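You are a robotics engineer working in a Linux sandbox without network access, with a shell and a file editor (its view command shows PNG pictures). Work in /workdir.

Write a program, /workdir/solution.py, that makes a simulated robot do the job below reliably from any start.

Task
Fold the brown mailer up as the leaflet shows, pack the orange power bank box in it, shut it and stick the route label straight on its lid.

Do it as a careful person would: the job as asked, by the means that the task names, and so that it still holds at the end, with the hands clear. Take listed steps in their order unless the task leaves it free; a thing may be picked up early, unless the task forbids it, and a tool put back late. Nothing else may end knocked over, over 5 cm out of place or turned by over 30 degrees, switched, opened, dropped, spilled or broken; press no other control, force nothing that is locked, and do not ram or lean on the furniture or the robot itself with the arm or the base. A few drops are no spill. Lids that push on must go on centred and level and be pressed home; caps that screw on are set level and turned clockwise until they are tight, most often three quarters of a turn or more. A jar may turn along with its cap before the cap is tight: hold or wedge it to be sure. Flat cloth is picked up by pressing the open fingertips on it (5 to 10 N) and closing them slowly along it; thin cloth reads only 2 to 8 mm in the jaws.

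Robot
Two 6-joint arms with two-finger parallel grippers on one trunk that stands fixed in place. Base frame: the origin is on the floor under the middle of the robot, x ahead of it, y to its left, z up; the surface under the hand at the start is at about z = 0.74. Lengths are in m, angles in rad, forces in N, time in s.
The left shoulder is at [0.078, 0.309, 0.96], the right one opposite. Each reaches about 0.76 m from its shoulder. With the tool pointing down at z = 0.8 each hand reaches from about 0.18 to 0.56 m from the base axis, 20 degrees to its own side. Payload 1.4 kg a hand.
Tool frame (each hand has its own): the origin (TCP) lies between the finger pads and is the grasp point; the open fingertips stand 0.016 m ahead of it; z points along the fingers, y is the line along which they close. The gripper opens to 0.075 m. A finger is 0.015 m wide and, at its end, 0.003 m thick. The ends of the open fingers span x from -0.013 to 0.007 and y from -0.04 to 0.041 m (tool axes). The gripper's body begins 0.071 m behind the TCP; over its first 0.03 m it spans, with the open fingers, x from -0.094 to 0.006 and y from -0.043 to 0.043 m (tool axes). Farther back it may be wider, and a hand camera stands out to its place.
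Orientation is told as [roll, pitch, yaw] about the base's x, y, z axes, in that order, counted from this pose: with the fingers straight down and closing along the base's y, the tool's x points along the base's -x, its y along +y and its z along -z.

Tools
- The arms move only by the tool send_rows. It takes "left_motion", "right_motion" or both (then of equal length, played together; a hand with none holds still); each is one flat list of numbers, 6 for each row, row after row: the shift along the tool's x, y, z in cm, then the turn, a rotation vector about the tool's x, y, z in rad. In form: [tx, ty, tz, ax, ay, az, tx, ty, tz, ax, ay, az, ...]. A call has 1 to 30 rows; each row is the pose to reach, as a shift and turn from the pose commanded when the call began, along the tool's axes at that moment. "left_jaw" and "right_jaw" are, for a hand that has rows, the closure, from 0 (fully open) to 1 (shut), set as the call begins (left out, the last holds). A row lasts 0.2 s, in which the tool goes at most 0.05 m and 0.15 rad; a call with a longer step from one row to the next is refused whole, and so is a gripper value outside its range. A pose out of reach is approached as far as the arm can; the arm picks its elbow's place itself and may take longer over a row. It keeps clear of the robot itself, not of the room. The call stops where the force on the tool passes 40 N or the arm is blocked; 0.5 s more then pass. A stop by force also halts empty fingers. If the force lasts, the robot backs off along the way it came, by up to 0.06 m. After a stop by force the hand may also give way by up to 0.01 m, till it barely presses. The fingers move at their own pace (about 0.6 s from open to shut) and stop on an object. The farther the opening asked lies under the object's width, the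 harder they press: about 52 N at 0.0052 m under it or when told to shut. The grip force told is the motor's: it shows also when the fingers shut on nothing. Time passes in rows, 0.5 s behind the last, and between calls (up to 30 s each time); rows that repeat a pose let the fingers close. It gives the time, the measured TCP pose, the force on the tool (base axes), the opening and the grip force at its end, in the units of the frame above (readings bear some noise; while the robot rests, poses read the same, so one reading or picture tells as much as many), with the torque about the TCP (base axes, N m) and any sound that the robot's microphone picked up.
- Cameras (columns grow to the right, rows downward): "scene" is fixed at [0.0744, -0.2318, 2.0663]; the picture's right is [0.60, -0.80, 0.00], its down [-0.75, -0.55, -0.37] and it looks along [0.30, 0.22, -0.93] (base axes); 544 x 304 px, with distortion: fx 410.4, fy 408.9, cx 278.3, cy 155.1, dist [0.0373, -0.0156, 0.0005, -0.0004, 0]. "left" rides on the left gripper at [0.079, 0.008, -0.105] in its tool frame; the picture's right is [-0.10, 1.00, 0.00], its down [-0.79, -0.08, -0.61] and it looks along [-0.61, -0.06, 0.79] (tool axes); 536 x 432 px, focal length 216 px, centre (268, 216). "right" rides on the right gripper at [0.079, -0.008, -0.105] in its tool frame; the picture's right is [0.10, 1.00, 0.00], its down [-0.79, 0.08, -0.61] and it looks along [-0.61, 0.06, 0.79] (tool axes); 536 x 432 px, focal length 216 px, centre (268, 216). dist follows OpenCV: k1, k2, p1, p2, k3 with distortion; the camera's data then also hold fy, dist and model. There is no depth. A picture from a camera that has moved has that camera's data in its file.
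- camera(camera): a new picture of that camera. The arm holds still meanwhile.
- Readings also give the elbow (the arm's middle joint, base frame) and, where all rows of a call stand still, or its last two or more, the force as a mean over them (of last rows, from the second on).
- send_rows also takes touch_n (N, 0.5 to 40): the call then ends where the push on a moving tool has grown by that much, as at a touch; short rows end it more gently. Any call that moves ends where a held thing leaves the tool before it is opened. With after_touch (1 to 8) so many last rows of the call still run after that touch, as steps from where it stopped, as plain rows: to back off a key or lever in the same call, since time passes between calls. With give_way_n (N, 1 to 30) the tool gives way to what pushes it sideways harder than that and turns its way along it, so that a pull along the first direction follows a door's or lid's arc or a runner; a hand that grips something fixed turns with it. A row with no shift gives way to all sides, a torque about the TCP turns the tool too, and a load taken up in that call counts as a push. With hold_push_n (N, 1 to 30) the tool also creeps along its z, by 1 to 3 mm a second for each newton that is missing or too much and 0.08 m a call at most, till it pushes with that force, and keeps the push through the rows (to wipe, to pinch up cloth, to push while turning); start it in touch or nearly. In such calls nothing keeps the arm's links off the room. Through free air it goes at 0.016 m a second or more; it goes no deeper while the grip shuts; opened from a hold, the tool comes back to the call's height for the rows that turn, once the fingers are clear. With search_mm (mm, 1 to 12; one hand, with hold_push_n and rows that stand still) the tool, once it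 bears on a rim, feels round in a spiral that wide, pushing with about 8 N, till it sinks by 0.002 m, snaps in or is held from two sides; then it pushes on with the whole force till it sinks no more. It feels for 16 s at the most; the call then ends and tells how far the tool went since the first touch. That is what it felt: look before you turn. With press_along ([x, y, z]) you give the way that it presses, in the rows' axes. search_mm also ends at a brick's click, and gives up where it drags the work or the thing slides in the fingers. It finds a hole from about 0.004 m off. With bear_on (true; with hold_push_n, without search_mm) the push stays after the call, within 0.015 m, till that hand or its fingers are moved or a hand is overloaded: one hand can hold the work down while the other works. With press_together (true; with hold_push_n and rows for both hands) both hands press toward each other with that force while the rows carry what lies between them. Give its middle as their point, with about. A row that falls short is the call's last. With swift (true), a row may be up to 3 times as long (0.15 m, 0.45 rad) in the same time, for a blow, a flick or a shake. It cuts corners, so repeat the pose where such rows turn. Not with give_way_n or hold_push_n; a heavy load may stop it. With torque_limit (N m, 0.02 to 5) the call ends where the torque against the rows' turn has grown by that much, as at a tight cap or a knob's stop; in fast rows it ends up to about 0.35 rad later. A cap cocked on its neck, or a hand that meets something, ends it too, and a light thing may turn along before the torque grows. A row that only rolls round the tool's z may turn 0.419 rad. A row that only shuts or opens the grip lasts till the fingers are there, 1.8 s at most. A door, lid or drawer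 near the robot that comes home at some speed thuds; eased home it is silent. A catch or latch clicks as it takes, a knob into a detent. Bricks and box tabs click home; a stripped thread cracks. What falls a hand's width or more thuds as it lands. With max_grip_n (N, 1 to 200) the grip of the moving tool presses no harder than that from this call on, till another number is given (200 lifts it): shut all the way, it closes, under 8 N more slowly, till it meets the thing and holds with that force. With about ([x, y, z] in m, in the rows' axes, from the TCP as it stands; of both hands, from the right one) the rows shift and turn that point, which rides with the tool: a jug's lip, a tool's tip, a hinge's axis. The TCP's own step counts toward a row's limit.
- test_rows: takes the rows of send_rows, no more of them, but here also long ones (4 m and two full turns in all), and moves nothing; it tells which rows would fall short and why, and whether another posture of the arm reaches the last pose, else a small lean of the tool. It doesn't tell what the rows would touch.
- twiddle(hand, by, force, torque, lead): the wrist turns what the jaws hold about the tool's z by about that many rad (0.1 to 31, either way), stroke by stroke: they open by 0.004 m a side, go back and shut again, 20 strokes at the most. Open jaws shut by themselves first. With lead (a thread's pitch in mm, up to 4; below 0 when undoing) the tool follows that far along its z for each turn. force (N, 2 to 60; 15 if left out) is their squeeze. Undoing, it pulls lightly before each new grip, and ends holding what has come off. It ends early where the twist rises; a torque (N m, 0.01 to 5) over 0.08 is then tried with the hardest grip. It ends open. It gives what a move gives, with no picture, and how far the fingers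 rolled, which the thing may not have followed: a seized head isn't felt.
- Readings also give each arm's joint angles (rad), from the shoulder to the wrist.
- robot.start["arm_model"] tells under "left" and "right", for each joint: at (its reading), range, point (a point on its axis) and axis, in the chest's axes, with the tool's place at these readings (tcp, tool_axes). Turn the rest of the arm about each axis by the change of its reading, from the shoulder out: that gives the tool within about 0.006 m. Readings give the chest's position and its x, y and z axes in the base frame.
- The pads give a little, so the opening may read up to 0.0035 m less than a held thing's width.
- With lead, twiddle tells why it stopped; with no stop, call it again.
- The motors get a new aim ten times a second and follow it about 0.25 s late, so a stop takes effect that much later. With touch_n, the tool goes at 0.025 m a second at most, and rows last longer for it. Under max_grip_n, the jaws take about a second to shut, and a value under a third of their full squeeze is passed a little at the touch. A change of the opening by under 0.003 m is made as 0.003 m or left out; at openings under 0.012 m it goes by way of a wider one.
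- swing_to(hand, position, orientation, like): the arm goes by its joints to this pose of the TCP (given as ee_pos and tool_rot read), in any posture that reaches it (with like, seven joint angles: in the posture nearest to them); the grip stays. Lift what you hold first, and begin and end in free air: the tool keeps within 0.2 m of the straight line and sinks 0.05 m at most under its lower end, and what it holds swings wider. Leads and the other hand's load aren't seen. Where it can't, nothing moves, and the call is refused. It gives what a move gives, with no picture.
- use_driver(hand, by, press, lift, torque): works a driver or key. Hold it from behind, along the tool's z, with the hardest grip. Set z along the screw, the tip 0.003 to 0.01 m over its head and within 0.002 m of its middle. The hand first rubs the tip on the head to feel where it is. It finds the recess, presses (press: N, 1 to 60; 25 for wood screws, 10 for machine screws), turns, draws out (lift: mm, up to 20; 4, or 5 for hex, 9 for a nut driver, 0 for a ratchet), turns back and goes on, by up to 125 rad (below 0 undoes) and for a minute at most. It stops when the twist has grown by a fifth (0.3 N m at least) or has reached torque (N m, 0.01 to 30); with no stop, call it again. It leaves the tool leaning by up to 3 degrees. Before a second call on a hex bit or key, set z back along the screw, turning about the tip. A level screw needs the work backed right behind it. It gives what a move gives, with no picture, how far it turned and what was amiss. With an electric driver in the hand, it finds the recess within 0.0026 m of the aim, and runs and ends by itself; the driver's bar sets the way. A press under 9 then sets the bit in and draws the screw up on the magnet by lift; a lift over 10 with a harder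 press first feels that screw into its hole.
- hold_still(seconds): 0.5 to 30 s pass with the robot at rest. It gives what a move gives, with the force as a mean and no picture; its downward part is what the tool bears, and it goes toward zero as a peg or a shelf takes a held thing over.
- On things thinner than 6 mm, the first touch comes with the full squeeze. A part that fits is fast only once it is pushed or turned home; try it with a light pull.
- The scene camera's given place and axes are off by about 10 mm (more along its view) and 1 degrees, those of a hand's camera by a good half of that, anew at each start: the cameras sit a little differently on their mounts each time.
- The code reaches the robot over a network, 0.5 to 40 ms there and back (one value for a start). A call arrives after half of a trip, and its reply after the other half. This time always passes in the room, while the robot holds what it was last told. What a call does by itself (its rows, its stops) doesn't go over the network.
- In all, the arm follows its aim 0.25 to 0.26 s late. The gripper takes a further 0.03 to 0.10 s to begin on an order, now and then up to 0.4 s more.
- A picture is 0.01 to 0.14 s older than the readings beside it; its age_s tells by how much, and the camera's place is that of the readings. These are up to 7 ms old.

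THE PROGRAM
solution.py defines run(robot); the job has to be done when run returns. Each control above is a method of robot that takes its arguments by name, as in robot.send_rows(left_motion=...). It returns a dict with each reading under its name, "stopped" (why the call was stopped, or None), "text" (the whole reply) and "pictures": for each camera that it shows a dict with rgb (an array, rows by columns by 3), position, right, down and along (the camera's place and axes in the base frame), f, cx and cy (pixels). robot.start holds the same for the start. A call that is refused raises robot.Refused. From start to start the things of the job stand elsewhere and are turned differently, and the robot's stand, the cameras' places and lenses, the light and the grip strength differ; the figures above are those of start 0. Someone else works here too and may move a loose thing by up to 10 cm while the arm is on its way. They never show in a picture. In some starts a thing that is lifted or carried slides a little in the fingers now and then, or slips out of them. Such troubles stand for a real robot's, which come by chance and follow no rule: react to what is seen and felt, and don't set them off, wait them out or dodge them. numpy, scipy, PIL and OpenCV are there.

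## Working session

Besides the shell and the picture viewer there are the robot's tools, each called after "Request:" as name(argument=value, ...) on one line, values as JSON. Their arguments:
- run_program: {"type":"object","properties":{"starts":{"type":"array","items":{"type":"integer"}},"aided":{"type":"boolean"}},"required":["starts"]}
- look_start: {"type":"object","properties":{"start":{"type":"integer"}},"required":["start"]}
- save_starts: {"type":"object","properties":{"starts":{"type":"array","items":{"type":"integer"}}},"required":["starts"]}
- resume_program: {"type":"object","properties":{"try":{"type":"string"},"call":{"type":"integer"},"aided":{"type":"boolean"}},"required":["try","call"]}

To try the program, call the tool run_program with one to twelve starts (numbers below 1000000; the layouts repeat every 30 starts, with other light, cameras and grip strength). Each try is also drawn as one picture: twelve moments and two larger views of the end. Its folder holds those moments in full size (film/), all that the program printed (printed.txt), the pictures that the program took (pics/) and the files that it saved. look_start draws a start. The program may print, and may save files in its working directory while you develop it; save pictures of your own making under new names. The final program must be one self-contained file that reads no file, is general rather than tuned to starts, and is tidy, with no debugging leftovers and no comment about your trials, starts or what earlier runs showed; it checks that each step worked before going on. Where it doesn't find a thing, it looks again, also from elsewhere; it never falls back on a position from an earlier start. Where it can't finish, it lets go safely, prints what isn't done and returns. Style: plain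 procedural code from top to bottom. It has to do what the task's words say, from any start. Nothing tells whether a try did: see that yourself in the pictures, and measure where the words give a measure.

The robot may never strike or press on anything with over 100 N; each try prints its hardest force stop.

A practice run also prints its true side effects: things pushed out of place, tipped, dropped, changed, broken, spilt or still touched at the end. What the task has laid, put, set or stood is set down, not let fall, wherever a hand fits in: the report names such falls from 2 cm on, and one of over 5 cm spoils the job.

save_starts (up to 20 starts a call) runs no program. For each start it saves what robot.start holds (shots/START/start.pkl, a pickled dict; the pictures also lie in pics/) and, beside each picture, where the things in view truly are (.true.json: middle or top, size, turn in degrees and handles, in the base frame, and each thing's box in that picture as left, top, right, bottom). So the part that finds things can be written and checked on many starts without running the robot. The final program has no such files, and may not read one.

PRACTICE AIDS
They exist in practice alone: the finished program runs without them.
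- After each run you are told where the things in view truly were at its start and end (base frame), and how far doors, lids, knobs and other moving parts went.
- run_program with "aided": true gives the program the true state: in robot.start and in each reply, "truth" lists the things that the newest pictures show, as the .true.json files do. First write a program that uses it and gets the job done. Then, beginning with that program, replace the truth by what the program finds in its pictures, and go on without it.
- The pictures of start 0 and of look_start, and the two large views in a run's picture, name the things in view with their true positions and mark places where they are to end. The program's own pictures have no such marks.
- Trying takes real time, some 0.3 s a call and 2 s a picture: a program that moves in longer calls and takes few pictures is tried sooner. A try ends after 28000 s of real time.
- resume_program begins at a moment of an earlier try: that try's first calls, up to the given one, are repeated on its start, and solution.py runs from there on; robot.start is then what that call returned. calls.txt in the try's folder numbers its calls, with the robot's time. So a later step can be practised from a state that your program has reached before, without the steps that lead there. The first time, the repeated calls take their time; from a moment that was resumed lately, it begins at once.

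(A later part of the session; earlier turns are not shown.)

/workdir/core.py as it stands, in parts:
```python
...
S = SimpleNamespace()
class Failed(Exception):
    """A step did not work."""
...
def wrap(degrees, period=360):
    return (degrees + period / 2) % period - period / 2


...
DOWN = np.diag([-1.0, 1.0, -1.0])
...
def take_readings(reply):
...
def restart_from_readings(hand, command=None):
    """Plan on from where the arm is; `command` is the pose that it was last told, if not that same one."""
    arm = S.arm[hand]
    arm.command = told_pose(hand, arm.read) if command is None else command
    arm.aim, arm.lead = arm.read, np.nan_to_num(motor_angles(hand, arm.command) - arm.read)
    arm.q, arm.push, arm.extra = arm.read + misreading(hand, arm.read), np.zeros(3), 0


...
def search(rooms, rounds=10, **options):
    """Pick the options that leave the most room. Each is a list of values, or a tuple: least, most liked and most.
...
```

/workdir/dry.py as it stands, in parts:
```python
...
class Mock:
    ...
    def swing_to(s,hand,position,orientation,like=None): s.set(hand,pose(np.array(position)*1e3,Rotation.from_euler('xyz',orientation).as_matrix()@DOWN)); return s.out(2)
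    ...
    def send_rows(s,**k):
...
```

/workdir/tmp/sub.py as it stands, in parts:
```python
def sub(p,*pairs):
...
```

```bash
cd /workdir && python - <<'E'
import re,glob
out=[]
for f in sorted(glob.glob('runs/09[3-9]_start*/log.txt')):
    seq=[];step='';fr=0
    for l in open(f):
        if l.startswith('=='):
            if step=='pinch_front': seq.append(fr)
            step=l.split()[2]
        m=re.search(r' fr=(-?\d+)',l)
        if m: fr=int(m[1])
    if seq: out.append(f[5:-8].replace('_start','s')+':'+','.join(map(str,seq[:6])))
print(' '.join(out))
E
cat src/k_bank.py src/l_lid.py
```

```text
093s12:0,5,19,21,27 093s15:3,7,7,8,8,6 093s20:8,21,28 093s21:8,20,28 093s5:0,0,0,0,0,17 093s9:10,20,27 097s21:7,19,26 097s38:16,25 097s39:16,25,28 097s45:0,0,0,15,18,25 097s5:16,25 097s50:6,18,25 098s60:16,26 098s63:11,11,23,29 098s68:11,20,27 098s71:8,20,27 098s74:16,25 098s83:16,16,26,28,28 099s121:10,22,28 099s123:16,24 099s124:7,7,9,14,21,27 099s126:0,4,10,14,20,26 099s128:10,21,27 099s133:9,20,26 099s136:16,16,25 099s137:15,25,30,30,31,31
# ---------------------------------------------------------------- the power bank box

def bank_way(T, side, lean, up=0):
    return placed(T, [way((up - 4) * Z, pointing(sin(lean) * X - cos(lean) * Z, side * X))])[0]


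def take_bank(hand, k):
    """Grip the power bank box by its long sides, after a last look at it; give the pose that it had."""
    T = S.things['bank'][0]
    reach(hand, [bank_way(T, **k, up=65)], OPEN)
    del S.things['bank']
    seen = find_bank(look(hand), T)
    if seen is None or np.linalg.norm(difference(seen, T)[:3]) > 18:
        raise Failed('the power bank box is not where it was')
    move({hand: [bank_way(seen, **k, up=40), bank_way(seen, **k)]}, 60)
    grasp(hand, 15, 44, 54)
    S.arm[hand].load = np.c_[apply(inverse(pose_of(bank_way(seen, **k))) @ seen, np.outer([-35, 0, 35], X)), [27] * 3]
    S.bank_taken = (k, seen)
    return seen


def set_bank_down(hand, k, T):
    if not 44 < S.arm[hand].gap < 54:
        raise Failed('the power bank box has slipped out')
    move({hand: [bank_way(T, **k, up=6)]}, 60)
    move({hand: [bank_way(T, **k, up=-3)]}, 25)
    check_arrival(hand, 17)
    set_jaws(hand, 62, 200)
    S.arm[hand].busy, S.arm[hand].load = False, NO_LOAD
    move({hand: [bank_way(T, **k, up=85)]}, 80)
    return find_bank(look(hand), T)


def put_bank_back(hand):
    k, T = S.bank_taken
    reach(hand, [bank_way(T, **k, up=45)], None)
    set_bank_down(hand, k, T)


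def bank_is_clear():
    """Whether the power bank box lies well to the left of where the mailer will be folded, and in easy reach."""
    T = S.things['bank'][0]
    return apply(T, BANK * [(1, 1, 0), (1, -1, 0), (-1, 1, 0), (-1, -1, 0)])[:, 1].min() > 450 and 410 < T[0, 3] < 540


def room_at_bank(hand, T, side, lean):
    return ease(hand, [bank_way(T, side, lean, up) for up in (3, 65)], OPEN, at='bank')


def park_bank():
    here = S.things['bank'][0]
    others = [block for name, block in S.things.items() if name != 'bank'] + blocks_of(S.mailer)

    def place(x, y, turned):
        return pose(x * X + y * Y + (TABLE + 15) * Z, pointing(Z, here[:3, 0], turned))

    def plan(m, hand):
        def rooms(side, lean, **where):
            there = place(**where)
            ends = apply(there, np.outer([-30, 0, 30], X))
            return [room_at_bank(hand, T, side, lean) for T in (here, there)] + [
                within_table(ends).min(1) - 25, gap_to_blocks((ends, np.full(3, 40)), others), ends[..., 1].min(1) - 495]
        return search(rooms, 16, side=[1, -1], lean=(-45, 0, 45), x=(435, 470, 515), y=(500, 550, 640), turned=(-120, 0, 120))

    hand, best = best_hand(plan, S.mailer)
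    k = agreed(best)
    there = place(k.pop('x'), k.pop('y'), k.pop('turned'))
    here = take_bank(hand, k)
    move({hand: [bank_way(T, **k, up=22) for T in (here, there)]}, 120)
    seen = set_bank_down(hand, k, there)
    S.things['bank'] = (find(find_bank, 'the power bank box') if seen is None else seen, BANK)


def in_mailer(m, turned):
    return m.box @ pose(18 * Z, pointing(Z, X, turned))


def plan_packing(m, hand):
    here, walls = S.things['bank'][0], blocks_of(m, 'lid', 'wing', 'tuck', 'outer', 'top', 'inner')
    return search(lambda turned, **k: [
        room_at_bank(hand, here, **k),
        ease(hand, [bank_way(in_mailer(m, turned), **k, up=up) for up in (0, 40, 80)], 55, walls)],
        side=[1, -1], turned=[0, 180], lean=(-35, 0, 35))


def pack_bank():
    hand, plan = best_hand(plan_packing, S.mailer)
    k = agreed(plan)
    turned = k.pop('turned')
    park(OTHER[hand])
    here = take_bank(hand, k)
    move({hand: [bank_way(here, **k, up=45)]}, 80)
    ways = approach(hand, lambda m: [bank_way(in_mailer(m, turned), **k, up=78)], None)
    move({hand: ways})
    there = in_mailer(S.mailer, turned)
    seen = set_bank_down(hand, k, there)
    if seen is None:
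        raise Failed('the power bank box is not to be seen in the mailer')
    S.packed = True
    observe()


# ---------------------------------------------------------------- the wings, the tuck flap and the lid
# One hand holds the lid by its tuck flap, and so folds that, while the other pushes a wing in.

LID = 99.7
SHUT = {'lid': 90.5, 'tuck': 88}
# Shutting: the angles of the lid and the tuck flap, how far up the flap it is pushed, and how hard each of them.
SHUTTING = ((14, 67, 29, 0, 1), (25, 73, 31, 0, 1.8), (35, 85, 34, 0, 2.7), (42, 98, 37, 1, 3.4), (45, 108, 39, 2, 4),
            (46, 115, 40, 2.8, 4.5), (47, 115, 40, 2.9, 4.5), (54, 115, 40, 3.3, 4.5), (62, 113, 40, 3.6, 4.3), (70, 108, 28, 3.5, 4))


def aimed(m, hand, p, bearing, rise, roll, push=(0, 0, 0)):
    """A shut fingertip at p. The hand stands toward a bearing in the mailer's frame, and its wrist is rolled so far."""
    fingers = -rotated(m.box[:3, :3], cos(rise) * (cos(bearing) * X + sin(bearing) * Y) + sin(rise) * Z)
    wrist = p - fingers * (TIP[2] + LINKS[5, 2]) - S.arm[hand].foot[:3, 3]
    return way(p, pointing(fingers, np.cross(np.cross(Z, wrist), fingers), roll), push=push)


def tuck_way(m, along, side, lean, tuck, lid, press=0, height=28):
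    """Gripping the tuck flap, with it and the lid at some angles, and pressing the mailer onto the table."""
    grip = way(along * Y + LID * ray(lid) + height * ray(lid + tuck), across(lid + tuck, side, lean),
               push=-press * (cos(lid) * X + 0.6 * sin(lid) * Z))
    return placed(crease_frame(m, 'lid'), [grip])[0]


def beside_tuck(m, along, side, lean, tuck, lid):
    return shifted(tuck_way(m, along, side, lean, tuck, lid, height=58), back=8 + np.abs(lean) / 3)


def tuck_ways(m, slant, lid, tuck, **grip):
    begin = m.folds['tuck'] + 1.2 * slant, m.folds['lid'] - 0.2 * slant
    ways = [beside_tuck(m, **grip, tuck=begin[0], lid=begin[1]), tuck_way(m, **grip, tuck=begin[0], lid=begin[1])]
    for share in np.linspace(0, 1, 6):
        angles = mix(m.folds['tuck'] + slant, tuck, share), mix(m.folds['lid'], lid, share)
        press = np.minimum(min(6.5, 25 * share), 4.6 / np.maximum(0.3, sin(sum(angles))))
        ways.append(tuck_way(m, **grip, tuck=angles[0], lid=angles[1], press=press))
    return ways


def untuck_ways(m, last, lid, tuck, **grip):
    """Easing the tuck flap back before it is let go; the last time, the lid is pulled up on the way."""
    rest = 0.735 * tuck - 18
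    angles = [(85, -3, 4.5), (68, 12, 3.5), (58, 28, 2), (62, 8, 1)] if last else [(rest + 20, lid, 4), (rest, lid, 0)]
    return [tuck_way(m, **grip, tuck=a, lid=b, press=press) for a, b, press in angles] + [
        beside_tuck(m, **grip, tuck=angles[-1][0], lid=angles[-1][1])]


def plan_tuck(m, mark):
    hand, last = OTHER[WORKER[mark]], m.folds['wing' + OPPOSITE[mark]] > 70

    def rooms(slant, **k):
        ways = tuck_ways(m, slant, **k)
        return [ease(hand, ways + untuck_ways(m, last, **k), 10, blocks_of(m, 'front', 'outer')),
                ease(hand, ways[:2], 70, blocks_of(m, 'wing', 'lid', 'tuck')), 60 - 1.3 * np.abs(slant[:, 0]),
                ease(hand, ways[-1:], 3, blocks_of(folded(m, {'lid': -16}), 'wing', 'lid'))]
    return search(rooms, 14, along=(-35, 0, 35), side=[1, -1], lean=(-60, 0, 60), slant=(-20, 5, 38), lid=(-22, -16, -10),
                  tuck=(104, 108, 112) if last else (60, 90, 105))


def wing_ways(m, mark, bearing_out, rise_out, roll_out, bearing, rise, roll):
    sign, T, begin = SIGN[mark], m.poses['lid'], min(m.folds['wing' + mark], 30)
    root = apply(T, [sign * 76.8, 166, 1.5])

    def toward(angle):
        return T[:3, :3] @ (sign * cos(angle) * X + sin(angle) * Z)

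    def at(p, share, push=(0, 0, 0)):
        return aimed(m, WORKER[mark], root + p, 90 - sign * (90 + mix(bearing_out, bearing, share)),
                     mix(rise_out, rise, share), mix(roll_out, roll, share), push)

    return [at(far * toward(begin) + behind * toward(begin - 90), 0) for far, behind in ((85, 24), (38, 20))] + [
        at(35 * toward(angle) + 6 * toward(angle - 90), np.clip((angle - 30) / 110, 0, 1), toward(angle + 90) * angle / 70)
        for angle in [(begin + 40) / 2, *np.linspace(40, 155, 6)]]


def plan_wing(m, mark, holding):
    """`holding` is how the other hand holds the tuck flap."""
    m = folded(m, {name: holding[name] for name in ('lid', 'tuck')})
    around = (blocks_of(m, 'lid', 'tuck', 'outer', 'top', 'front'),
              stance_at(OTHER[WORKER[mark]], tuck_ways(m, **holding)[-1:], 3))
    return search(lambda **k: [ease(WORKER[mark], wing_ways(m, mark, **k), 0, *around) + 4, 35 - abs(k['roll'] - k['roll_out'])[:, 0] / 5],
                  14, bearing_out=(-25, -5, 8), rise_out=(10, 30, 60), roll_out=(-110, 0, 110),
                  bearing=(0, 20, 50), rise=(0, 20, 50), roll=(-110, 0, 110))


def hold_tuck(hand, holding):
    """Grip the tuck flap, fold it, and lean the lid back by it."""
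    park(OTHER[hand])
    ways = approach(hand, lambda m: tuck_ways(m, **holding), 70)
    S.unsure = {'lid': holding['lid'], 'tuck': 55}
    move({hand: ways[:2]}, 60)
    move({hand: ways[2:3]}, 30, {hand: 25})
    grasp(hand, 25, 1, 6)
    move({hand: ways[3:]}, 70)
    S.mailer = folded(S.mailer, {name: holding[name] for name in ('lid', 'tuck')})


def release_tuck(hand, held, last, slant, **holding):
    ways = untuck_ways(held, last, **holding)
    move({hand: ways[:-1]}, 60)
    set_jaws(hand, 24, 200)
    S.arm[hand].busy = False
    move({hand: ways[-1:]})
    return {'tuck': (0.735 * holding['tuck'] - 17, 8), 'lid': (4 if last else -16, 7)}


def fold_wing(mark):
    hand, holder, name = WORKER[mark], OTHER[WORKER[mark]], 'wing' + mark
    holding, last = agreed(plan_tuck(S.mailer, mark)), S.mailer.folds['wing' + OPPOSITE[mark]] > 70
    hold_tuck(holder, holding)
    held, k = S.mailer, agreed(plan_wing(S.mailer, mark, holding))
    reach(hand, wing_ways(S.mailer, mark, **k), 0)
    observe({'lid': (holding['lid'], 5)}, 7)
    ways = wing_ways(S.mailer, mark, **k)
    S.unsure[name] = 85
    move({hand: ways[:5]}, 70)
    drive({hand: ways[5:] + ways[-1:]}, 10)
    wait(7)
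    move({hand: [ways[7], ways[6], shifted(ways[5]), shifted(ways[5], 45 * SIGN[mark] * S.mailer.box[:3, 0])]}, 70)
    observe(release_tuck(holder, held, last, **holding) | {name: (85, 20)}, 5, HANDS)


def open_lid():
    """Bend back a lid that has sprung half open, for another try at shutting it."""
    mark, plan = max(((mark, plan_tuck(S.mailer, mark)) for mark in SIGN), key=lambda choice: choice[1].merit)
    hand, holding = OTHER[WORKER[mark]], agreed(plan)
    hold_tuck(hand, holding)
    wait(8)
    observe(release_tuck(hand, S.mailer, True, **holding) | {'lid': (20, 10)}, 10, HANDS)


def touching(w, normal, off=0):
    """A waypoint in the middle of the card, shifted so that the shut fingertips just meet its face, or keep off it."""
    reach_out = np.abs(normal @ w.R[..., :2]) @ [5, 2.8]
    return way(w.p + (CARD / 2 + off + reach_out[..., None]) * normal, w.R, push=w.push)


def heel_room(w, normal):
    """How far the fingers keep from a face that their tips touch, 25 mm behind those."""
    x, y, z = np.moveaxis(normal @ w.R, -1, 0)
    return -25 * z - 20 * np.maximum(x, 0) - 4 * np.abs(y)


def lid_ways(m, bearing, rise, roll):
    """The left fingertip follows the lid down, holds it against the other hand's push, and at last presses it home."""
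    F, begin = crease_frame(m, 'lid'), m.folds['lid']
    steps = [(begin, 43, 0, 16)] + [(max(lid, begin), 43, push, 0 if push else 7 - lid / 9) for lid, _, _, push, _ in SHUTTING]
    return [touching(aimed(m, 'left', apply(F, 30 * Y + far * ray(lid)), bearing, rise, roll, push * F[:3, :3] @ ray(lid + 90)),
                     F[:3, :3] @ ray(lid - 90), off) for lid, far, push, off in steps + [(80, 47, 4, 0), (90, 50, 8, -2)]]


def tuck_in_ways(m, bearing, rise, roll):
    """The right fingertip pulls the lid down by its tuck flap, and bends that in till it is past the front wall."""
    F, begin = crease_frame(m, 'lid'), (m.folds['lid'], m.folds['tuck'])
    steps = [(*begin, 28, 0, 18), (*begin, 28, 0, 1)] + [(max(lid, begin[0]), tuck, far, push, 0) for lid, tuck, far, _, push in SHUTTING]
    ways = [touching(aimed(m, 'right', apply(F, 12 * Y + LID * ray(lid) + far * ray(lid + tuck)), bearing, rise, roll,
                           push * F[:3, :3] @ ray(lid + tuck + 90)), F[:3, :3] @ ray(lid + tuck - 90), off)
            for lid, tuck, far, push, off in steps]
    return ways + [shifted(ways[-1], 22 * Z - 30 * m.box[:3, 1])]


def plan_shutting(m):
    stages = [blocks_of(folded(m, {'lid': lid, 'tuck': tuck})) for lid, tuck in
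              ((m.folds['lid'], m.folds['tuck']), SHUTTING[1][:2], SHUTTING[-2][:2], (90, 90))]

    def left_rooms(**k):
        ways = lid_ways(m, **k)
        return [ease('left', ways)] + [ease('left', [ways[i]], 0, blocks) for i, blocks in zip((0, 2, -4, -1), stages)]

    def right_rooms(**k):
        ways, others = tuck_in_ways(m, **k), lid_ways(m, **left.options)
        return [ease('right', ways), 3 * heel_room(ways[1], -m.poses['tuck'][:3, 2])] + [
            ease('right', [ways[i]], 0, blocks, stance_at('left', [others[j]], 0))
            for i, j, blocks in zip((1, 3, -3), (0, 2, -4), stages)]

    left = search(left_rooms, bearing=(110, 165, 200), rise=(25, 50, 70), roll=(-110, 0, 110))
    right = search(right_rooms, bearing=(-80, -55, -25), rise=(35, 46, 65), roll=(-110, 0, 110))
    return SimpleNamespace(room=min(left.room, right.room), options=(left.options, right.options))


def shut_lid():
    left, right = agreed(plan_shutting(S.mailer))
    reach('left', lid_ways(S.mailer, **left), 0)
    S.arm['left'].busy = True
    tucking = approach('right', lambda m: tuck_in_ways(m, **right), 0)
    S.arm['right'].busy = True
    following, before = lid_ways(S.mailer, **left), S.mailer.folds
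    S.unsure = {'lid': 25, 'tuck': 75}
    move({'left': following[:1], 'right': tucking[:2]}, 50)
    drive({'left': following[1:4], 'right': tucking[2:5]}, 14, 40)
    observe({'lid': (32, 7), 'tuck': (88, 8)}, guesses=[before])
    if S.mailer.folds['lid'] < 19:
        raise Failed('the lid has not followed')
    following, tucking = lid_ways(S.mailer, **left), tuck_in_ways(S.mailer, **right)
    S.unsure = {'lid': 75, 'tuck': 75}
    drive({'left': following[4:-2], 'right': tucking[5:-1]}, 14, 40)
    move({'left': following[-2:-1], 'right': tucking[-1:]}, 40)
    move({'left': following[-1:]}, 30)
    wait(8)
    move({'left': [shifted(following[-1], 55 * Z)]})
    S.arm['left'].busy = S.arm['right'].busy = False
    check_lid()


def check_lid():
    """Look at the lid from the side: it springs up unless its flap is tucked in."""
    S.mailer, S.unsure = folded(S.mailer, sprung(SHUT)), {'lid': 75, 'tuck': 75}
    take_best_view(HANDS, folded(S.mailer, {'lid': 82, 'tuck': 88}), {'lid': 8}, 28)
    observe({'lid': (72, 18), 'tuck': (75, 14)}, 8, guesses=[SHUT, {'lid': 10, 'tuck': 62}])
    if S.mailer.folds['lid'] < 80:
        raise Failed('the lid has not stayed shut')
    S.fixed |= SHUT | {'wing+': 90, 'wing-': 90}


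def station_for_lid():
    def plan_wings(m, mark):
        m = folded(m, {'wing+': 90, 'tuck': 48, 'lid': -16}) if mark == '-' else m
        holding = plan_tuck(m, mark)
        return min(holding, plan_wing(m, mark, holding.options), key=lambda plan: plan.room)

    ready = {'wing+': 90, 'wing-': 90, 'tuck': 62, 'lid': 5}
    planners = [lambda m: plan_shutting(folded(m, ready)), lambda m: plan_label(folded(m, ready | SHUT))]
    planners += [functools.partial(plan_wings, mark=mark) for mark in SIGN if S.mailer.folds['wing' + mark] < 70]
    if not S.packed:
        planners.append(lambda m: best_hand(plan_packing, m)[1])
    return station(S.mailer, np.array([425, 130, -82]), planners)


def work_on_lid():
    if S.mailer.folds['lid'] > 80 and S.packed and S.tries[check_lid] < 3:
        return attempt(check_lid)
    if S.mailer.folds['lid'] > 33 and S.packed and S.failed_step != open_lid:
        return attempt(open_lid)
    if not S.packed or S.failed_step or S.last_step == open_lid:
        goal = station_for_lid()
        if goal is not S.mailer.box:
            return attempt(carry_by_side, goal)
    if S.arm['left'].busy:
        return attempt(let_go, 'left', 30, 65)
    if not S.packed:
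        return attempt(pack_bank)
    for mark in SIGN:
        if S.mailer.folds['wing' + mark] <= 70:
            return attempt(fold_wing, mark)
    attempt(shut_lid)
```

```bash
cd /workdir && cat build.py && cat src/a_geometry.py src/b_arm.py src/f_calibrate.py
```

```text
import glob,sys
def source(): return ''.join(open(f).read() for f in sorted(glob.glob('/workdir/src/*.py')))
if __name__=='__main__': open(sys.argv[1] if len(sys.argv)>1 else '/workdir/core.py','w').write(source())
"""Fold the mailer, pack the power bank in it, shut it and stick the label on its lid.

Lengths are in mm and forces in N. Joint angles are in rad, all other angles in degrees.
"""
import collections
import functools
import itertools
import re
from types import SimpleNamespace

import cv2
import numpy as np
from scipy.ndimage import map_coordinates
from scipy.optimize import least_squares
from scipy.sparse import csr_matrix
from scipy.sparse.csgraph import dijkstra
from scipy.spatial.transform import Rotation

HANDS = ('left', 'right')
OTHER = {'left': 'right', 'right': 'left'}
TABLE = 740.0
X, Y, Z = np.eye(3)

# What the program knows about the robot and the room; run() fills it in.
S = SimpleNamespace()


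class Failed(Exception):
    """A step did not work."""


# ---------------------------------------------------------------- geometry

def cos(degrees):
    return np.cos(np.radians(degrees))


def sin(degrees):
    return np.sin(np.radians(degrees))


def tan(degrees):
    return np.tan(np.radians(degrees))


def unit(v):
    return np.asarray(v, float) / np.linalg.norm(v, axis=-1, keepdims=True)


def wrap(degrees, period=360):
    return (degrees + period / 2) % period - period / 2


def from_rotvec(v):
    return Rotation.from_rotvec(v).as_matrix()


def to_rotvec(R):
    return Rotation.from_matrix(R).as_rotvec()


def spin(axis, radians):
    """Rotation matrices about a unit axis, for one angle or many."""
    K = np.array([[0, -axis[2], axis[1]], [axis[2], 0, -axis[0]], [-axis[1], axis[0], 0]])
    a = np.asarray(radians, float)[..., None, None]
    return np.eye(3) + np.sin(a) * K + (1 - np.cos(a)) * (K @ K)


def turn(axis, degrees):
    return spin(axis, np.radians(degrees))


def pose(p, R=np.eye(3)):
    p = np.asarray(p, float)
    T = np.zeros(np.broadcast_shapes(p.shape[:-1], R.shape[:-2]) + (4, 4))
    T[..., :3, :3], T[..., :3, 3], T[..., 3, 3] = R, p, 1
    return T


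def on_table(x, y, yaw):
    return pose(np.stack(np.broadcast_arrays(x, y, TABLE), -1), turn(Z, yaw))


def yaw_of(T):
    return np.degrees(np.arctan2(T[1, 0], T[0, 0]))


def inverse(T):
    return np.linalg.inv(T)


def apply(T, points):
    return np.asarray(points, float) @ np.swapaxes(T[..., :3, :3], -1, -2) + (
        T[..., None, :3, 3] if np.ndim(points) > 1 else T[..., :3, 3])


def rotated(R, v):
    return (R @ v[..., None])[..., 0]


def nudged(T, twist):
    """T shifted and turned about its own origin, along the base axes."""
    return pose(T[:3, 3] + twist[:3], from_rotvec(twist[3:]) @ T[:3, :3])


def difference(A, B):
    """The twist that nudges B into A."""
    return np.r_[A[:3, 3] - B[:3, 3], to_rotvec(A[:3, :3] @ B[:3, :3].T)]


def pointing(fingers, camera_side, roll=0):
    """Tool axes from the way the fingers point and the side that the camera is on, before a roll."""
    z = unit(fingers)
    y = unit(np.cross(z, camera_side))
    y = y * cos(roll) + np.cross(z, y) * sin(roll)
    return np.stack(np.broadcast_arrays(np.cross(y, z), y, z), -1)


def mix(a, b, share):
    return a + (b - a) * share


# ---------------------------------------------------------------- the mailer's shape
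# Mailer frame: origin under the middle of its base, x to its right, y toward the lid.
# A name ending in + or - is the panel on the +x or -x side.

CARD = 3.0


def both_sides(half):
    return half + [(-x, y) for x, y in reversed(half) if x]


def list_panels():
    """Each panel: its parent, a point on its crease, the way it points when flat, its outline."""
    panels = {
        'base': (None, (0, 0), (0, 1), both_sides([(88.2, -51.5), (88.2, 51.5)])),
        'front': ('base', (0, -51.5), (0, -1),
                  both_sides([(0, -100.5), (7.5, -103.5), (11, -111.2), (85, -111.2), (85, -51.5)])),
        'back': ('base', (0, 51.5), (0, 1), both_sides([(85, 51.5), (85, 110.5)])),
        'lid': ('back', (0, 110.5), (0, 1), both_sides([(76.8, 110.5), (76.8, 210.2)])),
        'tuck': ('lid', (0, 210.2), (0, 1),
                 both_sides([(72.3, 210.2), (72.3, 243), (69.5, 253), (61.5, 261), (50, 264.3)])),
    }
    ear = [(85, 54.8), (128, 54.8), (132.3, 59), (132.3, 93.5), (107.5, 108), (85, 108.8)]
    for mark, s in (('+', 1), ('-', -1)):
        for name, parent, crease, outline in (
                ('front ear', 'front', (85, -81.8), [(x, -y) for x, y in reversed(ear)]),
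                ('back ear', 'back', (85, 81.8), ear),
                ('outer', 'base', (88.2, 0), [(88.2, -53.3), (147.2, -53.3), (147.2, 53.3), (88.2, 53.3)]),
                ('top', 'outer' + mark, (147.2, 0), [(147.2, -49.3), (154, -49.3), (154, 49.3), (147.2, 49.3)]),
                ('inner', 'top' + mark, (154, 0), [(154, -49), (210.8, -46.3), (210.8, -10), (213.8, -8),
                                                   (213.8, 8), (210.8, 10), (210.8, 46.3), (154, 49)]),
                ('wing', 'lid', (76.8, 171), [(76.8, 112.5), (85, 114.5), (94.5, 118.8), (103, 124.8), (112, 134),
                                              (120, 145), (126.7, 156), (126.7, 186.5), (76.8, 204.2)])):
            panels[name + mark] = (parent, (s * crease[0], crease[1]), (s, 0), [(s * x, y) for x, y in outline[::s]])
    return panels


PANELS = list_panels()
NAMES = list(PANELS)
CREASE = {name: np.array([*panel[1], CARD / 2]) for name, panel in PANELS.items()}
OUTWARD = {name: np.array([*panel[2], 0.0]) for name, panel in PANELS.items()}
CREASE_FRAME = {name: pose(CREASE[name], np.array([out, np.cross(Z, out), Z]).T) for name, out in OUTWARD.items()}
OUTLINE = {name: np.array([(x, y, CARD / 2) for x, y in panel[3]]) for name, panel in PANELS.items()}
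MIDDLE = {name: pose((points.min(0) + points.max(0)) / 2) for name, points in OUTLINE.items()}
HALF = {name: (np.ptp(points, axis=0) + CARD * Z) / 2 for name, points in OUTLINE.items()}
FLAT = {name: 0.0 for name in NAMES[1:]}
SIGN = {'+': 1, '-': -1}
OPPOSITE = {'+': '-', '-': '+'}


def mailer(box, folds):
    """The mailer at a pose with its creases at some angles, and each panel's way from the flat blank to its place."""
    poses = {'base': box}
    for name in NAMES[1:]:
        poses[name] = poses[PANELS[name][0]] @ hinge(name, folds[name])
    return SimpleNamespace(box=box, folds=folds, poses=poses)


@functools.lru_cache(2000)
def hinge(name, degrees):
    R = turn(np.cross(OUTWARD[name], Z), degrees)
    return pose(CREASE[name] - R @ CREASE[name], R)


def folded(m, folds):
    return mailer(m.box, {**m.folds, **folds})


def moved(m, box):
    return mailer(box, m.folds)


def rocked(m, degrees):
    """With its back wall bent a little, the blank may tip over onto its lid, which raises the base."""
    return moved(m, m.box @ hinge('back', -degrees))


def levelled(m):
    return moved(m, on_table(*apply(m.box, CREASE['back'])[:2], yaw_of(m.box)) @ pose(-CREASE['back'] * Y))


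def crease_frame(m, name):
    """At a panel's crease: x along the panel when flat, y along the crease, z the way it folds."""
    return m.poses[PANELS[name][0]] @ CREASE_FRAME[name]


def blocks_of(m, *kinds):
    """Thin blocks, each a pose and half sizes, for all panels or those of some kinds."""
    return [(m.poses[name] @ MIDDLE[name], HALF[name]) for name in NAMES if not kinds or name.rstrip('+-') in kinds]


def corners_of(m):
    return np.vstack([apply(m.poses[name], OUTLINE[name]) for name in NAMES])


# ---------------------------------------------------------------- the arms

SIDE = {'left': -1, 'right': 1}
FOOT = {hand: pose([60, -300 * SIDE[hand], 960]) for hand in HANDS}
JOINTS = [0, 1, 3, 4, 5, 6]
LOW = np.array([-2.58, -1.53, 0.04, -1.53, 0.04, -2.05])
HIGH = np.array([3.01, 2.05, 2.85, 1.53, 3.10, 2.05])
LINKS = np.array([(20, 0, 0), (0, 0, 264), (-60, 0, 245), (0, 0, 74), (0, 0, 0), (44, 0, 166.3)])
STIFFNESS = np.array([80, 80, 80, 10, 10, 10]) * 1e3       # of the motors, N mm / rad
SAG = np.array([0, 1.3, 1.3, 10, 8, 10]) * 1e-6            # of the gears behind them, rad / (N mm)
BACKLASH = np.array([2, 1.5, 0.7, 1.3, 2.8, 1.7]) * 1e-3
FRICTION = np.array([6, 11, 12, 18, 16, 13]) * 1e-3        # how far a moving joint trails its aim
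LOAD_FRICTION = np.array([0, 2, 1.2, 4.5, 3, 0]) * 1e-6    # and how much more under load, rad / (N mm)
DROOP = np.array([0, 0.5, 0.7, 0, 0, 0]) * 1e-6            # how far it rests below its aim, rad / (N mm)
DOWN = np.diag([-1.0, 1.0, -1.0])
TIP = np.array([0, 0, 16.0])
OPEN = 75.0


def chain(hand, q):
    """The tool's pose, the joints' axes and a point on each, for one posture or many."""
    s, foot = SIDE[hand], S.arm[hand].foot
    q = np.asarray(q, float) - [0, 0, 0, 0, np.pi / 2, 0]
    R, p = foot[:3, :3], np.broadcast_to(foot[:3, 3], q.shape[:-1] + (3,))
    axes, points = [], []
    for j, axis in enumerate((s * Z, Y, Y, Y, s * X, s * Z)):
        R = R @ spin(axis, q[..., j])
        axes.append(R @ axis)
        points.append(p)
        p = p + R @ LINKS[j]
    return pose(p, R), np.stack(axes, -2), np.stack(points, -2)


def forward(hand, q):
    return chain(hand, q)[0]


def posture(hand, T):
    """Joint angles for tool poses; NaN where the arm is too short."""
    s, T = SIDE[hand], inverse(S.arm[hand].foot) @ T
    wrist = T[..., :3, 3] - T[..., :3, :3] @ LINKS[5]
    yaw = np.arctan2(wrist[..., 1], wrist[..., 0])
    R = spin(Z, -yaw) @ T[..., :3, :3]
    pitch = np.arctan2(R[..., 0, 2], R[..., 2, 2]) % (2 * np.pi)
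    out = np.hypot(wrist[..., 0], wrist[..., 1]) - LINKS[0, 0] - LINKS[3, 2] * np.sin(pitch)
    up = wrist[..., 2] - LINKS[3, 2] * np.cos(pitch)
    upper, fore = np.linalg.norm(LINKS[1:3], axis=1)
    with np.errstate(invalid='ignore'):
        bend = np.arccos((out ** 2 + up ** 2 - upper ** 2 - fore ** 2) / (2 * upper * fore))
    shoulder = np.arctan2(out, up) - np.arctan2(fore * np.sin(bend), upper + fore * np.cos(bend))
    elbow = bend + np.arctan2(-LINKS[2, 0], LINKS[2, 2])
    return np.stack([s * yaw, shoulder, elbow, pitch - shoulder - elbow,
                     np.pi / 2 - s * np.arcsin(np.clip(R[..., 1, 2], -1, 1)),
                     s * np.arctan2(R[..., 1, 0], R[..., 1, 1])], -1)


def told_pose(hand, q):
    """The pose that the robot reports, or must be told, for motor angles."""
    return FOOT[hand] @ inverse(S.arm[hand].foot) @ forward(hand, q)


def motor_angles(hand, told):
    return posture(hand, S.arm[hand].foot @ inverse(FOOT[hand]) @ told)


def joint_margin(q):
    """How far postures keep from the joints' ends, in rad; below 0 if out of reach."""
    return np.nan_to_num(np.minimum(q - LOW, HIGH - q), nan=-1).min(-1)


def load_torques(axes, points, place, force):
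    return (axes * np.cross(place[..., None, :] - points, np.asarray(force, float)[..., None, :])).sum(-1)


def weight_torques(hand, q):
    T, axes, points = chain(hand, q)
    total = 0
    for weight, last_joint, place in ((11.8, 1, (points[..., 1, :] + points[..., 2, :]) / 2),
                                      (9.8, 2, (points[..., 2, :] + points[..., 3, :]) / 2),
                                      (4.9, 4, points[..., 4, :]), (7.8, 5, apply(T, [-35, 0, -100]))):
        total = total + load_torques(axes, points, place, -weight * Z) * (np.arange(6) <= last_joint)
    return total


def misreading(hand, q):
    """True joint angles less the motors' readings."""
    return S.arm[hand].zero + S.arm[hand].sag * weight_torques(hand, q)


def trailing(hand, q, heading):
    """How far joints that turn one way or the other stay behind what they are told."""
    load = weight_torques(hand, q)
    return np.sign(heading) * (S.arm[hand].friction + LOAD_FRICTION * np.abs(load)) - DROOP * load


def tool_pose(hand):
    """Where the tool truly is."""
    arm = S.arm[hand]
    lag = arm.aim + arm.lead - arm.read
    strain = np.sign(lag) * BACKLASH + SAG * STIFFNESS * (lag - np.clip(lag, *trailing(hand, arm.read, [[-1], [1]])))
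    return forward(hand, arm.read + misreading(hand, arm.read) - strain)


# ---------------------------------------------------------------- keeping clear

FINGER_BALLS = np.array([(0, 2, 11, 5.5), (-2, 3, -4, 8), (-14, 3, -6, 7), (-3, 5, -24, 11), (-26, 5, -24, 11),
                         (-4, 10, -45, 13), (-30, 10, -45, 13), (-56, 10, -48, 12), (-85, 10, -57, 12)], float)
PALM_BALLS = np.array([(x, y, -80, 19) for x in (-12, -46, -80) for y in (-25, 0, 25)] + [
    (-44, 0, -112, 34), (-44, 0, -145, 34), (-44, 0, -172, 38), (79, 0, -105, 18), (45, 0, -118, 13),
    (15, 0, -115, 13)], float)

NO_LOAD = np.zeros((0, 4))

TRUNK = [(pose([0, 0, 600]), np.array([168, 480, 262])), (pose([-50, 0, 1000]), np.array([110, 130, 400])),
         (pose([60, 300, 900]), np.array([66, 66, 110])), (pose([60, -300, 900]), np.array([66, 66, 110]))]


def arm_balls(hand, q, gap):
    """Centres and radii of balls that cover fingers, palm, camera and arm. The two fingertips come first."""
    T, axes, points = chain(hand, q)
    fingers = [(x, s * (y + gap / 2), z, r) for x, y, z, r in FINGER_BALLS for s in (1, -1)]
    balls = np.vstack([fingers, PALM_BALLS, S.arm[hand].load])
    elbow, wrist = points[..., 2:3, :], points[..., 3:4, :]
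    forearm = elbow + (wrist - elbow) * np.linspace(0, 1, 6)[:, None]
    motor = points[..., 4:5, :] + SIDE[hand] * axes[..., 4:5, :] * np.array([[-70], [39]])
    return np.concatenate([apply(T, balls[:, :3]), motor, forearm], -2), np.r_[balls[:, 3], 43, 29, [54] * 5, 46]


def balls_now(hand):
    return arm_balls(hand, S.arm[hand].q, S.arm[hand].gap)


def gap_to_blocks(balls, blocks):
    """For each posture, the least distance from the balls to any of the blocks."""
    centres, radii = balls
    if not blocks:
        return np.full(centres.shape[:-2], 1e3)
    poses, halves = (np.array(part) for part in zip(*blocks))
    axes = poses[:, :3, :3].transpose(1, 2, 0).reshape(3, -1)
    origins = np.einsum('bi,bij->jb', poses[:, :3, 3], poses[:, :3, :3])
    beyond = np.abs((centres @ axes).reshape(*centres.shape[:-1], 3, -1) - origins) - halves.T
    distance = np.sqrt((np.maximum(beyond, 0) ** 2).sum(-2)) + np.minimum(beyond.max(-2), 0)
    return (distance.min(-1) - radii).min(-1)


def gap_to_balls(balls, others):
    a, b = balls[0], np.swapaxes(others[0], -1, -2)
    distance = np.sqrt(np.abs((a * a).sum(-1)[..., None] + (b * b).sum(-2)[..., None, :] - 2 * a @ b))
    return (distance - balls[1][:, None] - others[1]).min((-1, -2))


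def gap_to_table(balls):
    return (balls[0][..., 2] - balls[1]).min(-1) - TABLE


def gap_to_trunk(balls):
    return gap_to_blocks(balls, TRUNK)


def stance(hand, q, aims, gap):
    """An arm's balls twice: where it is, and where the robot reckons it to be from what it was told."""
    centres, radii = arm_balls(hand, aims, gap)
    return arm_balls(hand, q, gap), (apply(FOOT[hand] @ inverse(S.arm[hand].foot), centres), radii)


def as_one(stances):
    """Many stances of an arm merged into one that covers them all."""
    return [(centres.reshape(-1, 3), np.resize(radii, centres.size // 3)) for centres, radii in stances]


def stance_now(hand):
    arm = S.arm[hand]
    return as_one(stance(hand, arm.q, np.array([arm.read, arm.aim + arm.lead]), arm.gap))


def gap_between(own, other):
    """How much nearer two arms may come before they touch, or before the robot refuses."""
    return np.minimum(gap_to_balls(own[0], other[0]) - 7, gap_to_balls(own[1], other[1]) - 12)


def gap_to_body(own):
    return np.minimum(gap_to_trunk(own[0]) - 4, gap_to_trunk(own[1]) - 15)


# ---------------------------------------------------------------- calibrating the arms on the flat blank

FINGERTIPS = np.array([[5.5, -39.4, 16], [5.5, 39.4, 16]])     # the corners that the hand's camera sees
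ZERO_SPREAD = np.array([8, 12, 12, 60, 30, 50]) * 1e-3
RIGID = np.full(6 + len(FLAT), 1e-5)


def wake_up(robot):
    S.robot, S.arm, S.things, S.fixed, S.clicks, S.failures = robot, {}, {}, {}, 0, 0
    S.tries, S.rock = collections.Counter(), 0
    S.scene = lens_pose(robot.start['pictures']['scene'])
    S.mailer = mailer(pose([0, 0, -1e4]), FLAT)
    for hand in HANDS:
        S.arm[hand] = SimpleNamespace(foot=FOOT[hand], zero=np.zeros(6), sag=SAG, friction=FRICTION, load=NO_LOAD,
                                      busy=False, lost=False, mishaps=np.zeros((0, 6)))
    take_readings(robot.start)
    for hand in HANDS:
        arm, picture = S.arm[hand], robot.start['pictures'][hand]
        arm.mount = arm.given_mount = inverse(told_pose(hand, arm.read)) @ lens_pose(picture)
        arm.lens = view_of(picture, hand, arm.mount)
        restart_from_readings(hand)
        arm.lost = True


def view_from(hand, T):
    """The geometry of the view that a hand's camera has at a tool pose."""
    return SimpleNamespace(**{**vars(S.arm[hand].lens), 'T': T @ S.arm[hand].mount})


def viewing_postures(hand, count):
    """Postures, as unlike as may be, from which the hand's camera sees much of the blank."""
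    random = np.random.default_rng(1)
    n = 3000
    tilt, bearing, roll = 45 * np.sqrt(random.random(n)), random.uniform(0, 360, n), random.uniform(0, 360, n)
    R = turn(Z, bearing) @ turn(Y, tilt) @ turn(Z, roll) @ DOWN
    middle = apply(S.mailer.box, [0, 50, 0])
    T = pose(middle + random.uniform([-220, -250, 95], [120, 250, 190], (n, 3)), R)
    q = posture(hand, T)
    camera = T @ S.arm[hand].mount
    usable = (joint_margin(q) > 0.15) & (q[:, 2] > 0.75)
    usable &= (unit(middle - camera[:, :3, 3]) * (camera[:, :3, :3] @ unit([0, -0.3, 1]))).sum(1) > cos(27)
    q = q[usable]
    q = q[clearance(hand, q, OPEN, obstacles()) > 35]
    if len(q) < count:
        raise Failed(f'the {hand} hand cannot look at the blank')
    scaled, chosen = q * [1.5, 0.7, 0.7, 1, 1.5, 1], [q[:, 5].argmin()]
    while len(chosen) < count:
        chosen.append(np.linalg.norm(scaled[:, None] - scaled[chosen], axis=2).min(1).argmax())
    return sorted(q[chosen], key=lambda p: p[5])


def find_fingertips(hand, views):
    """The pixels of the open fingertips: the ends of what never shows card in the hand's pictures."""
    warmth = np.max([blurred(view.rgb[..., 0] - view.rgb[..., 2], 0.7) for view in views], 0)
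    tips = []
    for guess in project(view_from(hand, np.eye(4)), FINGERTIPS)[0]:
        grid = guess + np.stack(np.meshgrid(np.arange(-40, 40, 0.25), np.arange(-35, 45, 0.25)), -1)
        patch = sample(warmth, grid)
        _, parts = cv2.connectedComponents((patch < 0.55 * np.percentile(patch, 70) + 5).astype(np.uint8))
        finger = parts == np.bincount(parts[-1], weights=parts[-1] > 0).argmax()
        rows, columns = np.nonzero(finger)
        end = rows < rows.min() + 8
        if rows.min() == 0 or not 8 < end.sum() / 4 < 80:
            return None
        tips.append([grid[0, 0, 0] + columns[end].mean() / 4, grid[rows.min(), 0, 1]])
    return np.array(tips)


def solve_calibration(sightings, tips, blank):
    """Find the arms' errors, the cameras' mounts and the blank's pose that explain all the sightings; give the misfit.

    With the tool down in front of its shoulder, an arm reads its position nearly right, whatever its errors.
    """
    trusted = {hand: pose(np.array([[300, 300, 800], [450, 300, 800], [350, 300, 950]]) * [1, -SIDE[hand], 1], DOWN)
               for hand in HANDS}

    def unpack(x):
        for hand, part in zip(HANDS, x[3:].reshape(2, -1)):
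            arm = S.arm[hand]
            arm.zero, arm.sag = part[:6] * ZERO_SPREAD, SAG * (1 + 0.2 * part[6:12])
            arm.mount = nudged(arm.given_mount, part[12:18] * spreads(7, 1))
            arm.foot = nudged(FOOT[hand], part[18:] * spreads([20, 10, 10], [0.2, 0.4, 0]) - [0, 0, 0, 0, 0.015, 0])
        return on_table(*(blank[:2, 3] + 25 * x[:2]), yaw_of(blank) + 1.5 * x[2])

    def misses(x):
        box, parts = unpack(x), [x]
        for hand in HANDS:
            q = motor_angles(hand, trusted[hand])
            parts.append((forward(hand, q + misreading(hand, q)) - trusted[hand])[:, :3, 3].ravel() / 3)
            own = [s for s in sightings if s.view.camera == hand]
            if own:
                read = np.array([s.read for s in own])
                tools = forward(hand, read + misreading(hand, read) - BACKLASH * np.array([s.heading for s in own]))
                cameras = blank @ inverse(box) @ tools @ S.arm[hand].mount
                parts += [s.whiten @ difference(camera, s.view.T) for s, camera in zip(own, cameras)]
            if tips.get(hand) is not None:
                parts.append((project(view_from(hand, np.eye(4)), FINGERTIPS)[0] - tips[hand]).ravel() * 1.5)
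        return np.concatenate(parts)

    result = least_squares(misses, np.zeros(51), loss='soft_l1', f_scale=2, max_nfev=20)
    S.mailer = mailer(unpack(result.x), FLAT)
    for hand in HANDS:
        S.arm[hand].q = S.arm[hand].aim + misreading(hand, S.arm[hand].aim)
    return np.sqrt(np.mean(np.minimum(result.fun ** 2, 16)))


def locate_camera(view, found, blank, spread, reaches):
    """Correct a view's pose so that the blank, which it shows at `found`, lies at `blank`."""
    view.T = view.guess = blank @ inverse(found) @ view.T
    return fit_mailer([view], mailer(blank, FLAT), RIGID, [spread], reaches)


def sight_blank(hand, blank):
    """Where the hand's camera is, told by the blank's outline; None if that is not plain to see."""
    wait(0.5)
    arm, view = S.arm[hand], look(hand)
    found, _ = search_mailer(view, S.mailer, [(64, 8, 8, 4)])
    fit = locate_camera(view, found, blank, spreads(25, 7), (20, 14, 10, 6, 4, 3, 3))
    excess = np.sign(arm.lead) * (arm.aim + arm.lead - arm.read - trailing(hand, arm.aim, arm.lead))
    if fit.count < 70 or fit.share < 0.85 or np.abs(excess).max() > 0.04:
        return None
    covariance = fit.covariance[-6:, -6:] + np.diag(spreads(0.7, 0.15) ** 2)
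    return SimpleNamespace(view=view, read=arm.read, heading=np.sign(arm.lead), excess=excess,
                           whiten=np.linalg.inv(np.linalg.cholesky(covariance)))


def calibrate():
    """Show the blank to each hand's camera from many sides, then place the scene camera by it too."""
    survey()
    blank, sightings, tips = S.mailer.box, [], {}
    for hand in HANDS:
        for q in viewing_postures(hand, 10):
            travel(hand, q, OPEN)
            sighting = sight_blank(hand, blank)
            if sighting:
                sightings.append(sighting)
                if len(sightings) % 3 == 1:
                    solve_calibration(sightings, tips, blank)
        own = [s for s in sightings if s.view.camera == hand]
        if len(own) < 5:
            raise Failed(f'the {hand} camera did not see the blank well')
        tips[hand] = find_fingertips(hand, [s.view for s in own])
        S.arm[hand].friction = S.arm[hand].friction + 0.75 * np.median([s.excess for s in own], 0)
        park(hand)
    view = look('scene')
    found = find_blank(view)
    if found is None or np.abs(difference(found, blank) / spreads(7, 2)).max() > 1:
        raise Failed('the blank was moved')
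    if solve_calibration(sightings, tips, blank) > 1.6:
        raise Failed('the sightings of the blank do not agree')
    locate_camera(view, found, S.mailer.box, spreads(10, 1), (6, 4, 3, 3, 3))
    S.scene = view.T
    survey()
```

```bash
cd /workdir && grep -n "period=" src/*.py; PYTHONPATH=tmp python - <<'E'
from sub import sub
sub('a_',("""def wrap(degrees, period=360):
    return (degrees + period / 2) % period - period / 2""","""def wrap(degrees):
    return (degrees + 180) % 360 - 180"""))
sub('i_',("# A crease springs back by a quarter of its angle and some 17 degrees, even if held for ten seconds: so all are overfolded.",
"# Folded card springs back, so each crease is bent well past its place and held there for a while."))
sub('c_',("""    take_readings(S.robot.swing_to(hand=hand, position=(T[:3, 3] / 1e3).tolist(), orientation=Rotation.from_matrix(
        T[:3, :3] @ DOWN).as_euler('xyz').tolist(), like=np.insert(S.arm[hand].aim, 2, 0).tolist()))
    restart_from_readings(hand, T)
""","""    try:
        take_readings(S.robot.swing_to(hand=hand, position=(T[:3, 3] / 1e3).tolist(),
                                       orientation=Rotation.from_matrix(T[:3, :3] @ DOWN).as_euler('xyz').tolist(),
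                                       like=np.insert(S.arm[hand].aim, 2, 0).tolist()))
    except S.robot.Refused:
        return
    restart_from_readings(hand, T)
"""),
("""        reply = S.robot.send_rows(**call)
""","""        try:
            reply = S.robot.send_rows(**call)
        except S.robot.Refused as reason:
            for hand in aims:
                restart_from_readings(hand, poses[hand][first])
            raise Failed(reason)
"""))
E
python build.py; awk 'length>130{print FILENAME":"FNR": "length}' src/*.py | wc -l;  awk 'length>120' src/*.py | wc -l; python - <<'E'
import re,collections
s=open('/workdir/core.py').read()
names=re.findall(r'^def (\w+)',s,re.M)+re.findall(r'^([A-Z_]+) =',s,re.M)
print([n for n in names if len(re.findall(r'\b'+n+r'\b',s))<2])
E
python -m pyflakes core.py 2>&1 | head; cat solution.py
```

```text
src/a_geometry.py:50:def wrap(degrees, period=360):
src/h_carry.py:176:    path[:, 2] = np.unwrap(path[:, 2], period=360)
14
60
[]
python3.13: No module named pyflakes
import sys
sys.path.insert(0,'/workdir')
import harness
def run(robot): harness.main(robot)
```

```bash
cd /workdir && awk 'length>124{print FILENAME":"FNR":"length": "$0}' src/*.py | sed 's/^src.//' | cut -c1-190
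```

```text
c_motion.py:68:126:             arm.lead = np.where(np.abs(change) > 3e-4, trailing(hand, arm.aim, change) + np.sign(change) * BACKLASH, arm.lead)
c_motion.py:226:128:     q = posture(hand, pose(T[:, :3, 3] + shift - fingers * random.uniform(0, 90, (count, 1)), from_rotvec(tilt) @ T[:, :3, :3]))
d_vision.py:291:131:     """At half size, how much each pixel speaks for the mailer. The room is brownish too: there only the card's very hue counts."""
e_room.py:21:129:     bare = cv2.morphologyEx(is_table(sample(view.rgb, project(view, GRID)[0])).astype(np.uint8), cv2.MORPH_OPEN, np.ones((3, 3)))
g_observe.py:100:126:     One of the hands in `eyes` first goes to where it sees those creases best. `guesses` are other states that they may be in.
g_observe.py:223:127:         observe(folds | {name: (angle, 16) for name, angle in S.unsure.items()}, 10, HANDS, [S.mailer.folds, sprung(S.unsure)])
h_carry.py:38:133:             for height, force, share in ((35 + 0.6 * m.folds['front'], 0, 0), (9, 0, 0), (-3, 0, 0), (1.5, press, 0.2 * (tilt < 0)))]
h_carry.py:137:128:     Each grip is a hand, how much it is shunned, and a waypoint each for taking hold and for carrying. The way may change grips.
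h_carry.py:154:129:             costs[i][usable] = np.where(room > 0, 1 + shunned + 6 * np.exp(-room / 8) + np.exp((25 - spare[usable]) / 8), np.inf)
h_carry.py:219:131:     point, inward = (part[np.ravel(edge)].reshape(np.shape(edge)[:-1] + (3,)) for part in (EDGE_POINTS * [1, 1, 0], -EDGE_NORMALS))
h_carry.py:222:135:                           ((-14, 40, 0), (-14, 0, 0), (-14, 0, 3), (distance + 9, 0, 3), (distance - 6, 0, 1), (distance - 6, 40, 0))])
h_carry.py:232:125:     beside = np.round(EDGE_POINTS[:, None, :2] + EDGE_NORMALS[:, None, :2] * np.array([[3], [12], [26]]) + 279.5).astype(int)
h_carry.py:239:130:             after = np.min(np.broadcast_arrays(*pinch_rooms(moved(S.mailer, box), pincher, along=along, side=side, lean=lean)), 0)
h_carry.py:241:151:             return [3 * ease(hand, ways, 0, blocks_of(S.mailer)), 3 * within_table(ways[0].p), 3 * table_room(S.mailer, box), after - 8 - hopeless / 5]
h_carry.py:245:126:     hand, best = max(((hand, plan(hand, pincher)) for hand in HANDS for pincher in HANDS), key=lambda choice: choice[1].merit)
i_walls.py:26:130:     move({hand: [pinching(32, 4), anchor_way(S.mailer, **k, tilt=tilt + 32, gap=OPEN, behind=7.8, height=55)]}, jaws={hand: OPEN})
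i_walls.py:67:128:         way(along * Y - behind * X + height * Z, across(angle, side, lean), push=-press * Z) for behind, height, angle, press in
i_walls.py:74:127:         way(out * X - along * Y + height * Z, across(angle, side, mix(lean_out, lean, share))) for out, height, angle, share in
i_walls.py:85:132:     return search(lambda **k: [ease('right', seize_ways(m, **k) + tilt_ways(m, **k), 5), ease('right', straddle_ways(m, **k), OPEN),
i_walls.py:91:128:     return search(lambda **k: [ease('right', prop_ways(m, **k)), within_table(prop_ways(m, **k)[-1].p) - 10, headroom(62, **k)],
i_walls.py:152:129:         awkward = best_hand(plan_pinch, S.mailer)[1].room < 16 - 3 * max(0, S.tries[shove_blank] - 2) - 8 * (folds['front'] > 12)
j_sides.py:97:127:         return [ease('left', ways[:2], 0, blocks_of(m)) + 8, ease('left', ways[2:], 0, blocks_of(folded(m, {'back': 92}))) + 8]
j_sides.py:134:131:     under = [at(59 * ray(a) + 6.8 * ray(a + b / 2) + 33 * ray(a + b) + 4 * ray(a + b - 90), 36, share, 0, ray(a + b + 90) * a / 60)
j_sides.py:141:128:         (max(62, outer), 52, 35, 0.6, -X), (max(80, outer), 48, 48, 0.8, -X), (88, 47, 65, 1, -X - Z), (89, 42, 86, 1, -3 * Z))]
j_sides.py:194:126:     observe({'outer' + mark: (S.mailer.folds['outer' + mark] + 4, 4), 'inner' + mark: (S.mailer.folds['inner' + mark], 4)}, 4)
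j_sides.py:229:134:     return placed(m.box, [way([SIGN[mark] * 84.5, -8, height], R, push=-press * Z) for height, press in ((90, 0), (61, 0), (62, 12))])
j_sides.py:235:128:     k = agreed(search(lambda **k: [ease(hand, top_ways(S.mailer, mark, **k), 30, blocks_of(S.mailer), stance_now(OTHER[hand]))],
k_bank.py:63:126:         return search(rooms, 16, side=[1, -1], lean=(-45, 0, 45), x=(435, 470, 515), y=(500, 550, 640), turned=(-120, 0, 120))
l_lid.py:8:134:             (46, 115, 40, 2.8, 4.5), (47, 115, 40, 2.9, 4.5), (54, 115, 40, 3.3, 4.5), (62, 113, 40, 3.6, 4.3), (70, 108, 28, 3.5, 4))
l_lid.py:80:139:     return search(lambda **k: [ease(WORKER[mark], wing_ways(m, mark, **k), 0, *around) + 4, 35 - abs(k['roll'] - k['roll_out'])[:, 0] / 5],
l_lid.py:146:127:     steps = [(begin, 43, 0, 16)] + [(max(lid, begin), 43, push, 0 if push else 7 - lid / 9) for lid, _, _, push, _ in SHUTTING]
l_lid.py:147:128:     return [touching(aimed(m, 'left', apply(F, 30 * Y + far * ray(lid)), bearing, rise, roll, push * F[:3, :3] @ ray(lid + 90)),
l_lid.py:154:138:     steps = [(*begin, 28, 0, 18), (*begin, 28, 0, 1)] + [(max(lid, begin[0]), tuck, far, push, 0) for lid, tuck, far, _, push in SHUTTING]
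m_label.py:17:135:     return [label_way(label, **k, depth=depth, up=up + 12 * cos(tilt), tilt=tilt) for depth, up in ((-12, -6.4), (14, -6.4), (14, 55))]
m_label.py:41:132:     return search(lambda **k: [ease('left', rubbing_ways(m, 21, 20, **k) + rubbing_ways(m, 21, 7, **k), 0, blocks_of(m), other) + 5,
m_label.py:113:133:         frame = S.mailer.box @ ON_LID @ pose(0 * Z, turn(Z, -share * yaw_of(off))) @ pose(off[:3, 3] * (X + Y), turn(Z, yaw_of(off)))
```

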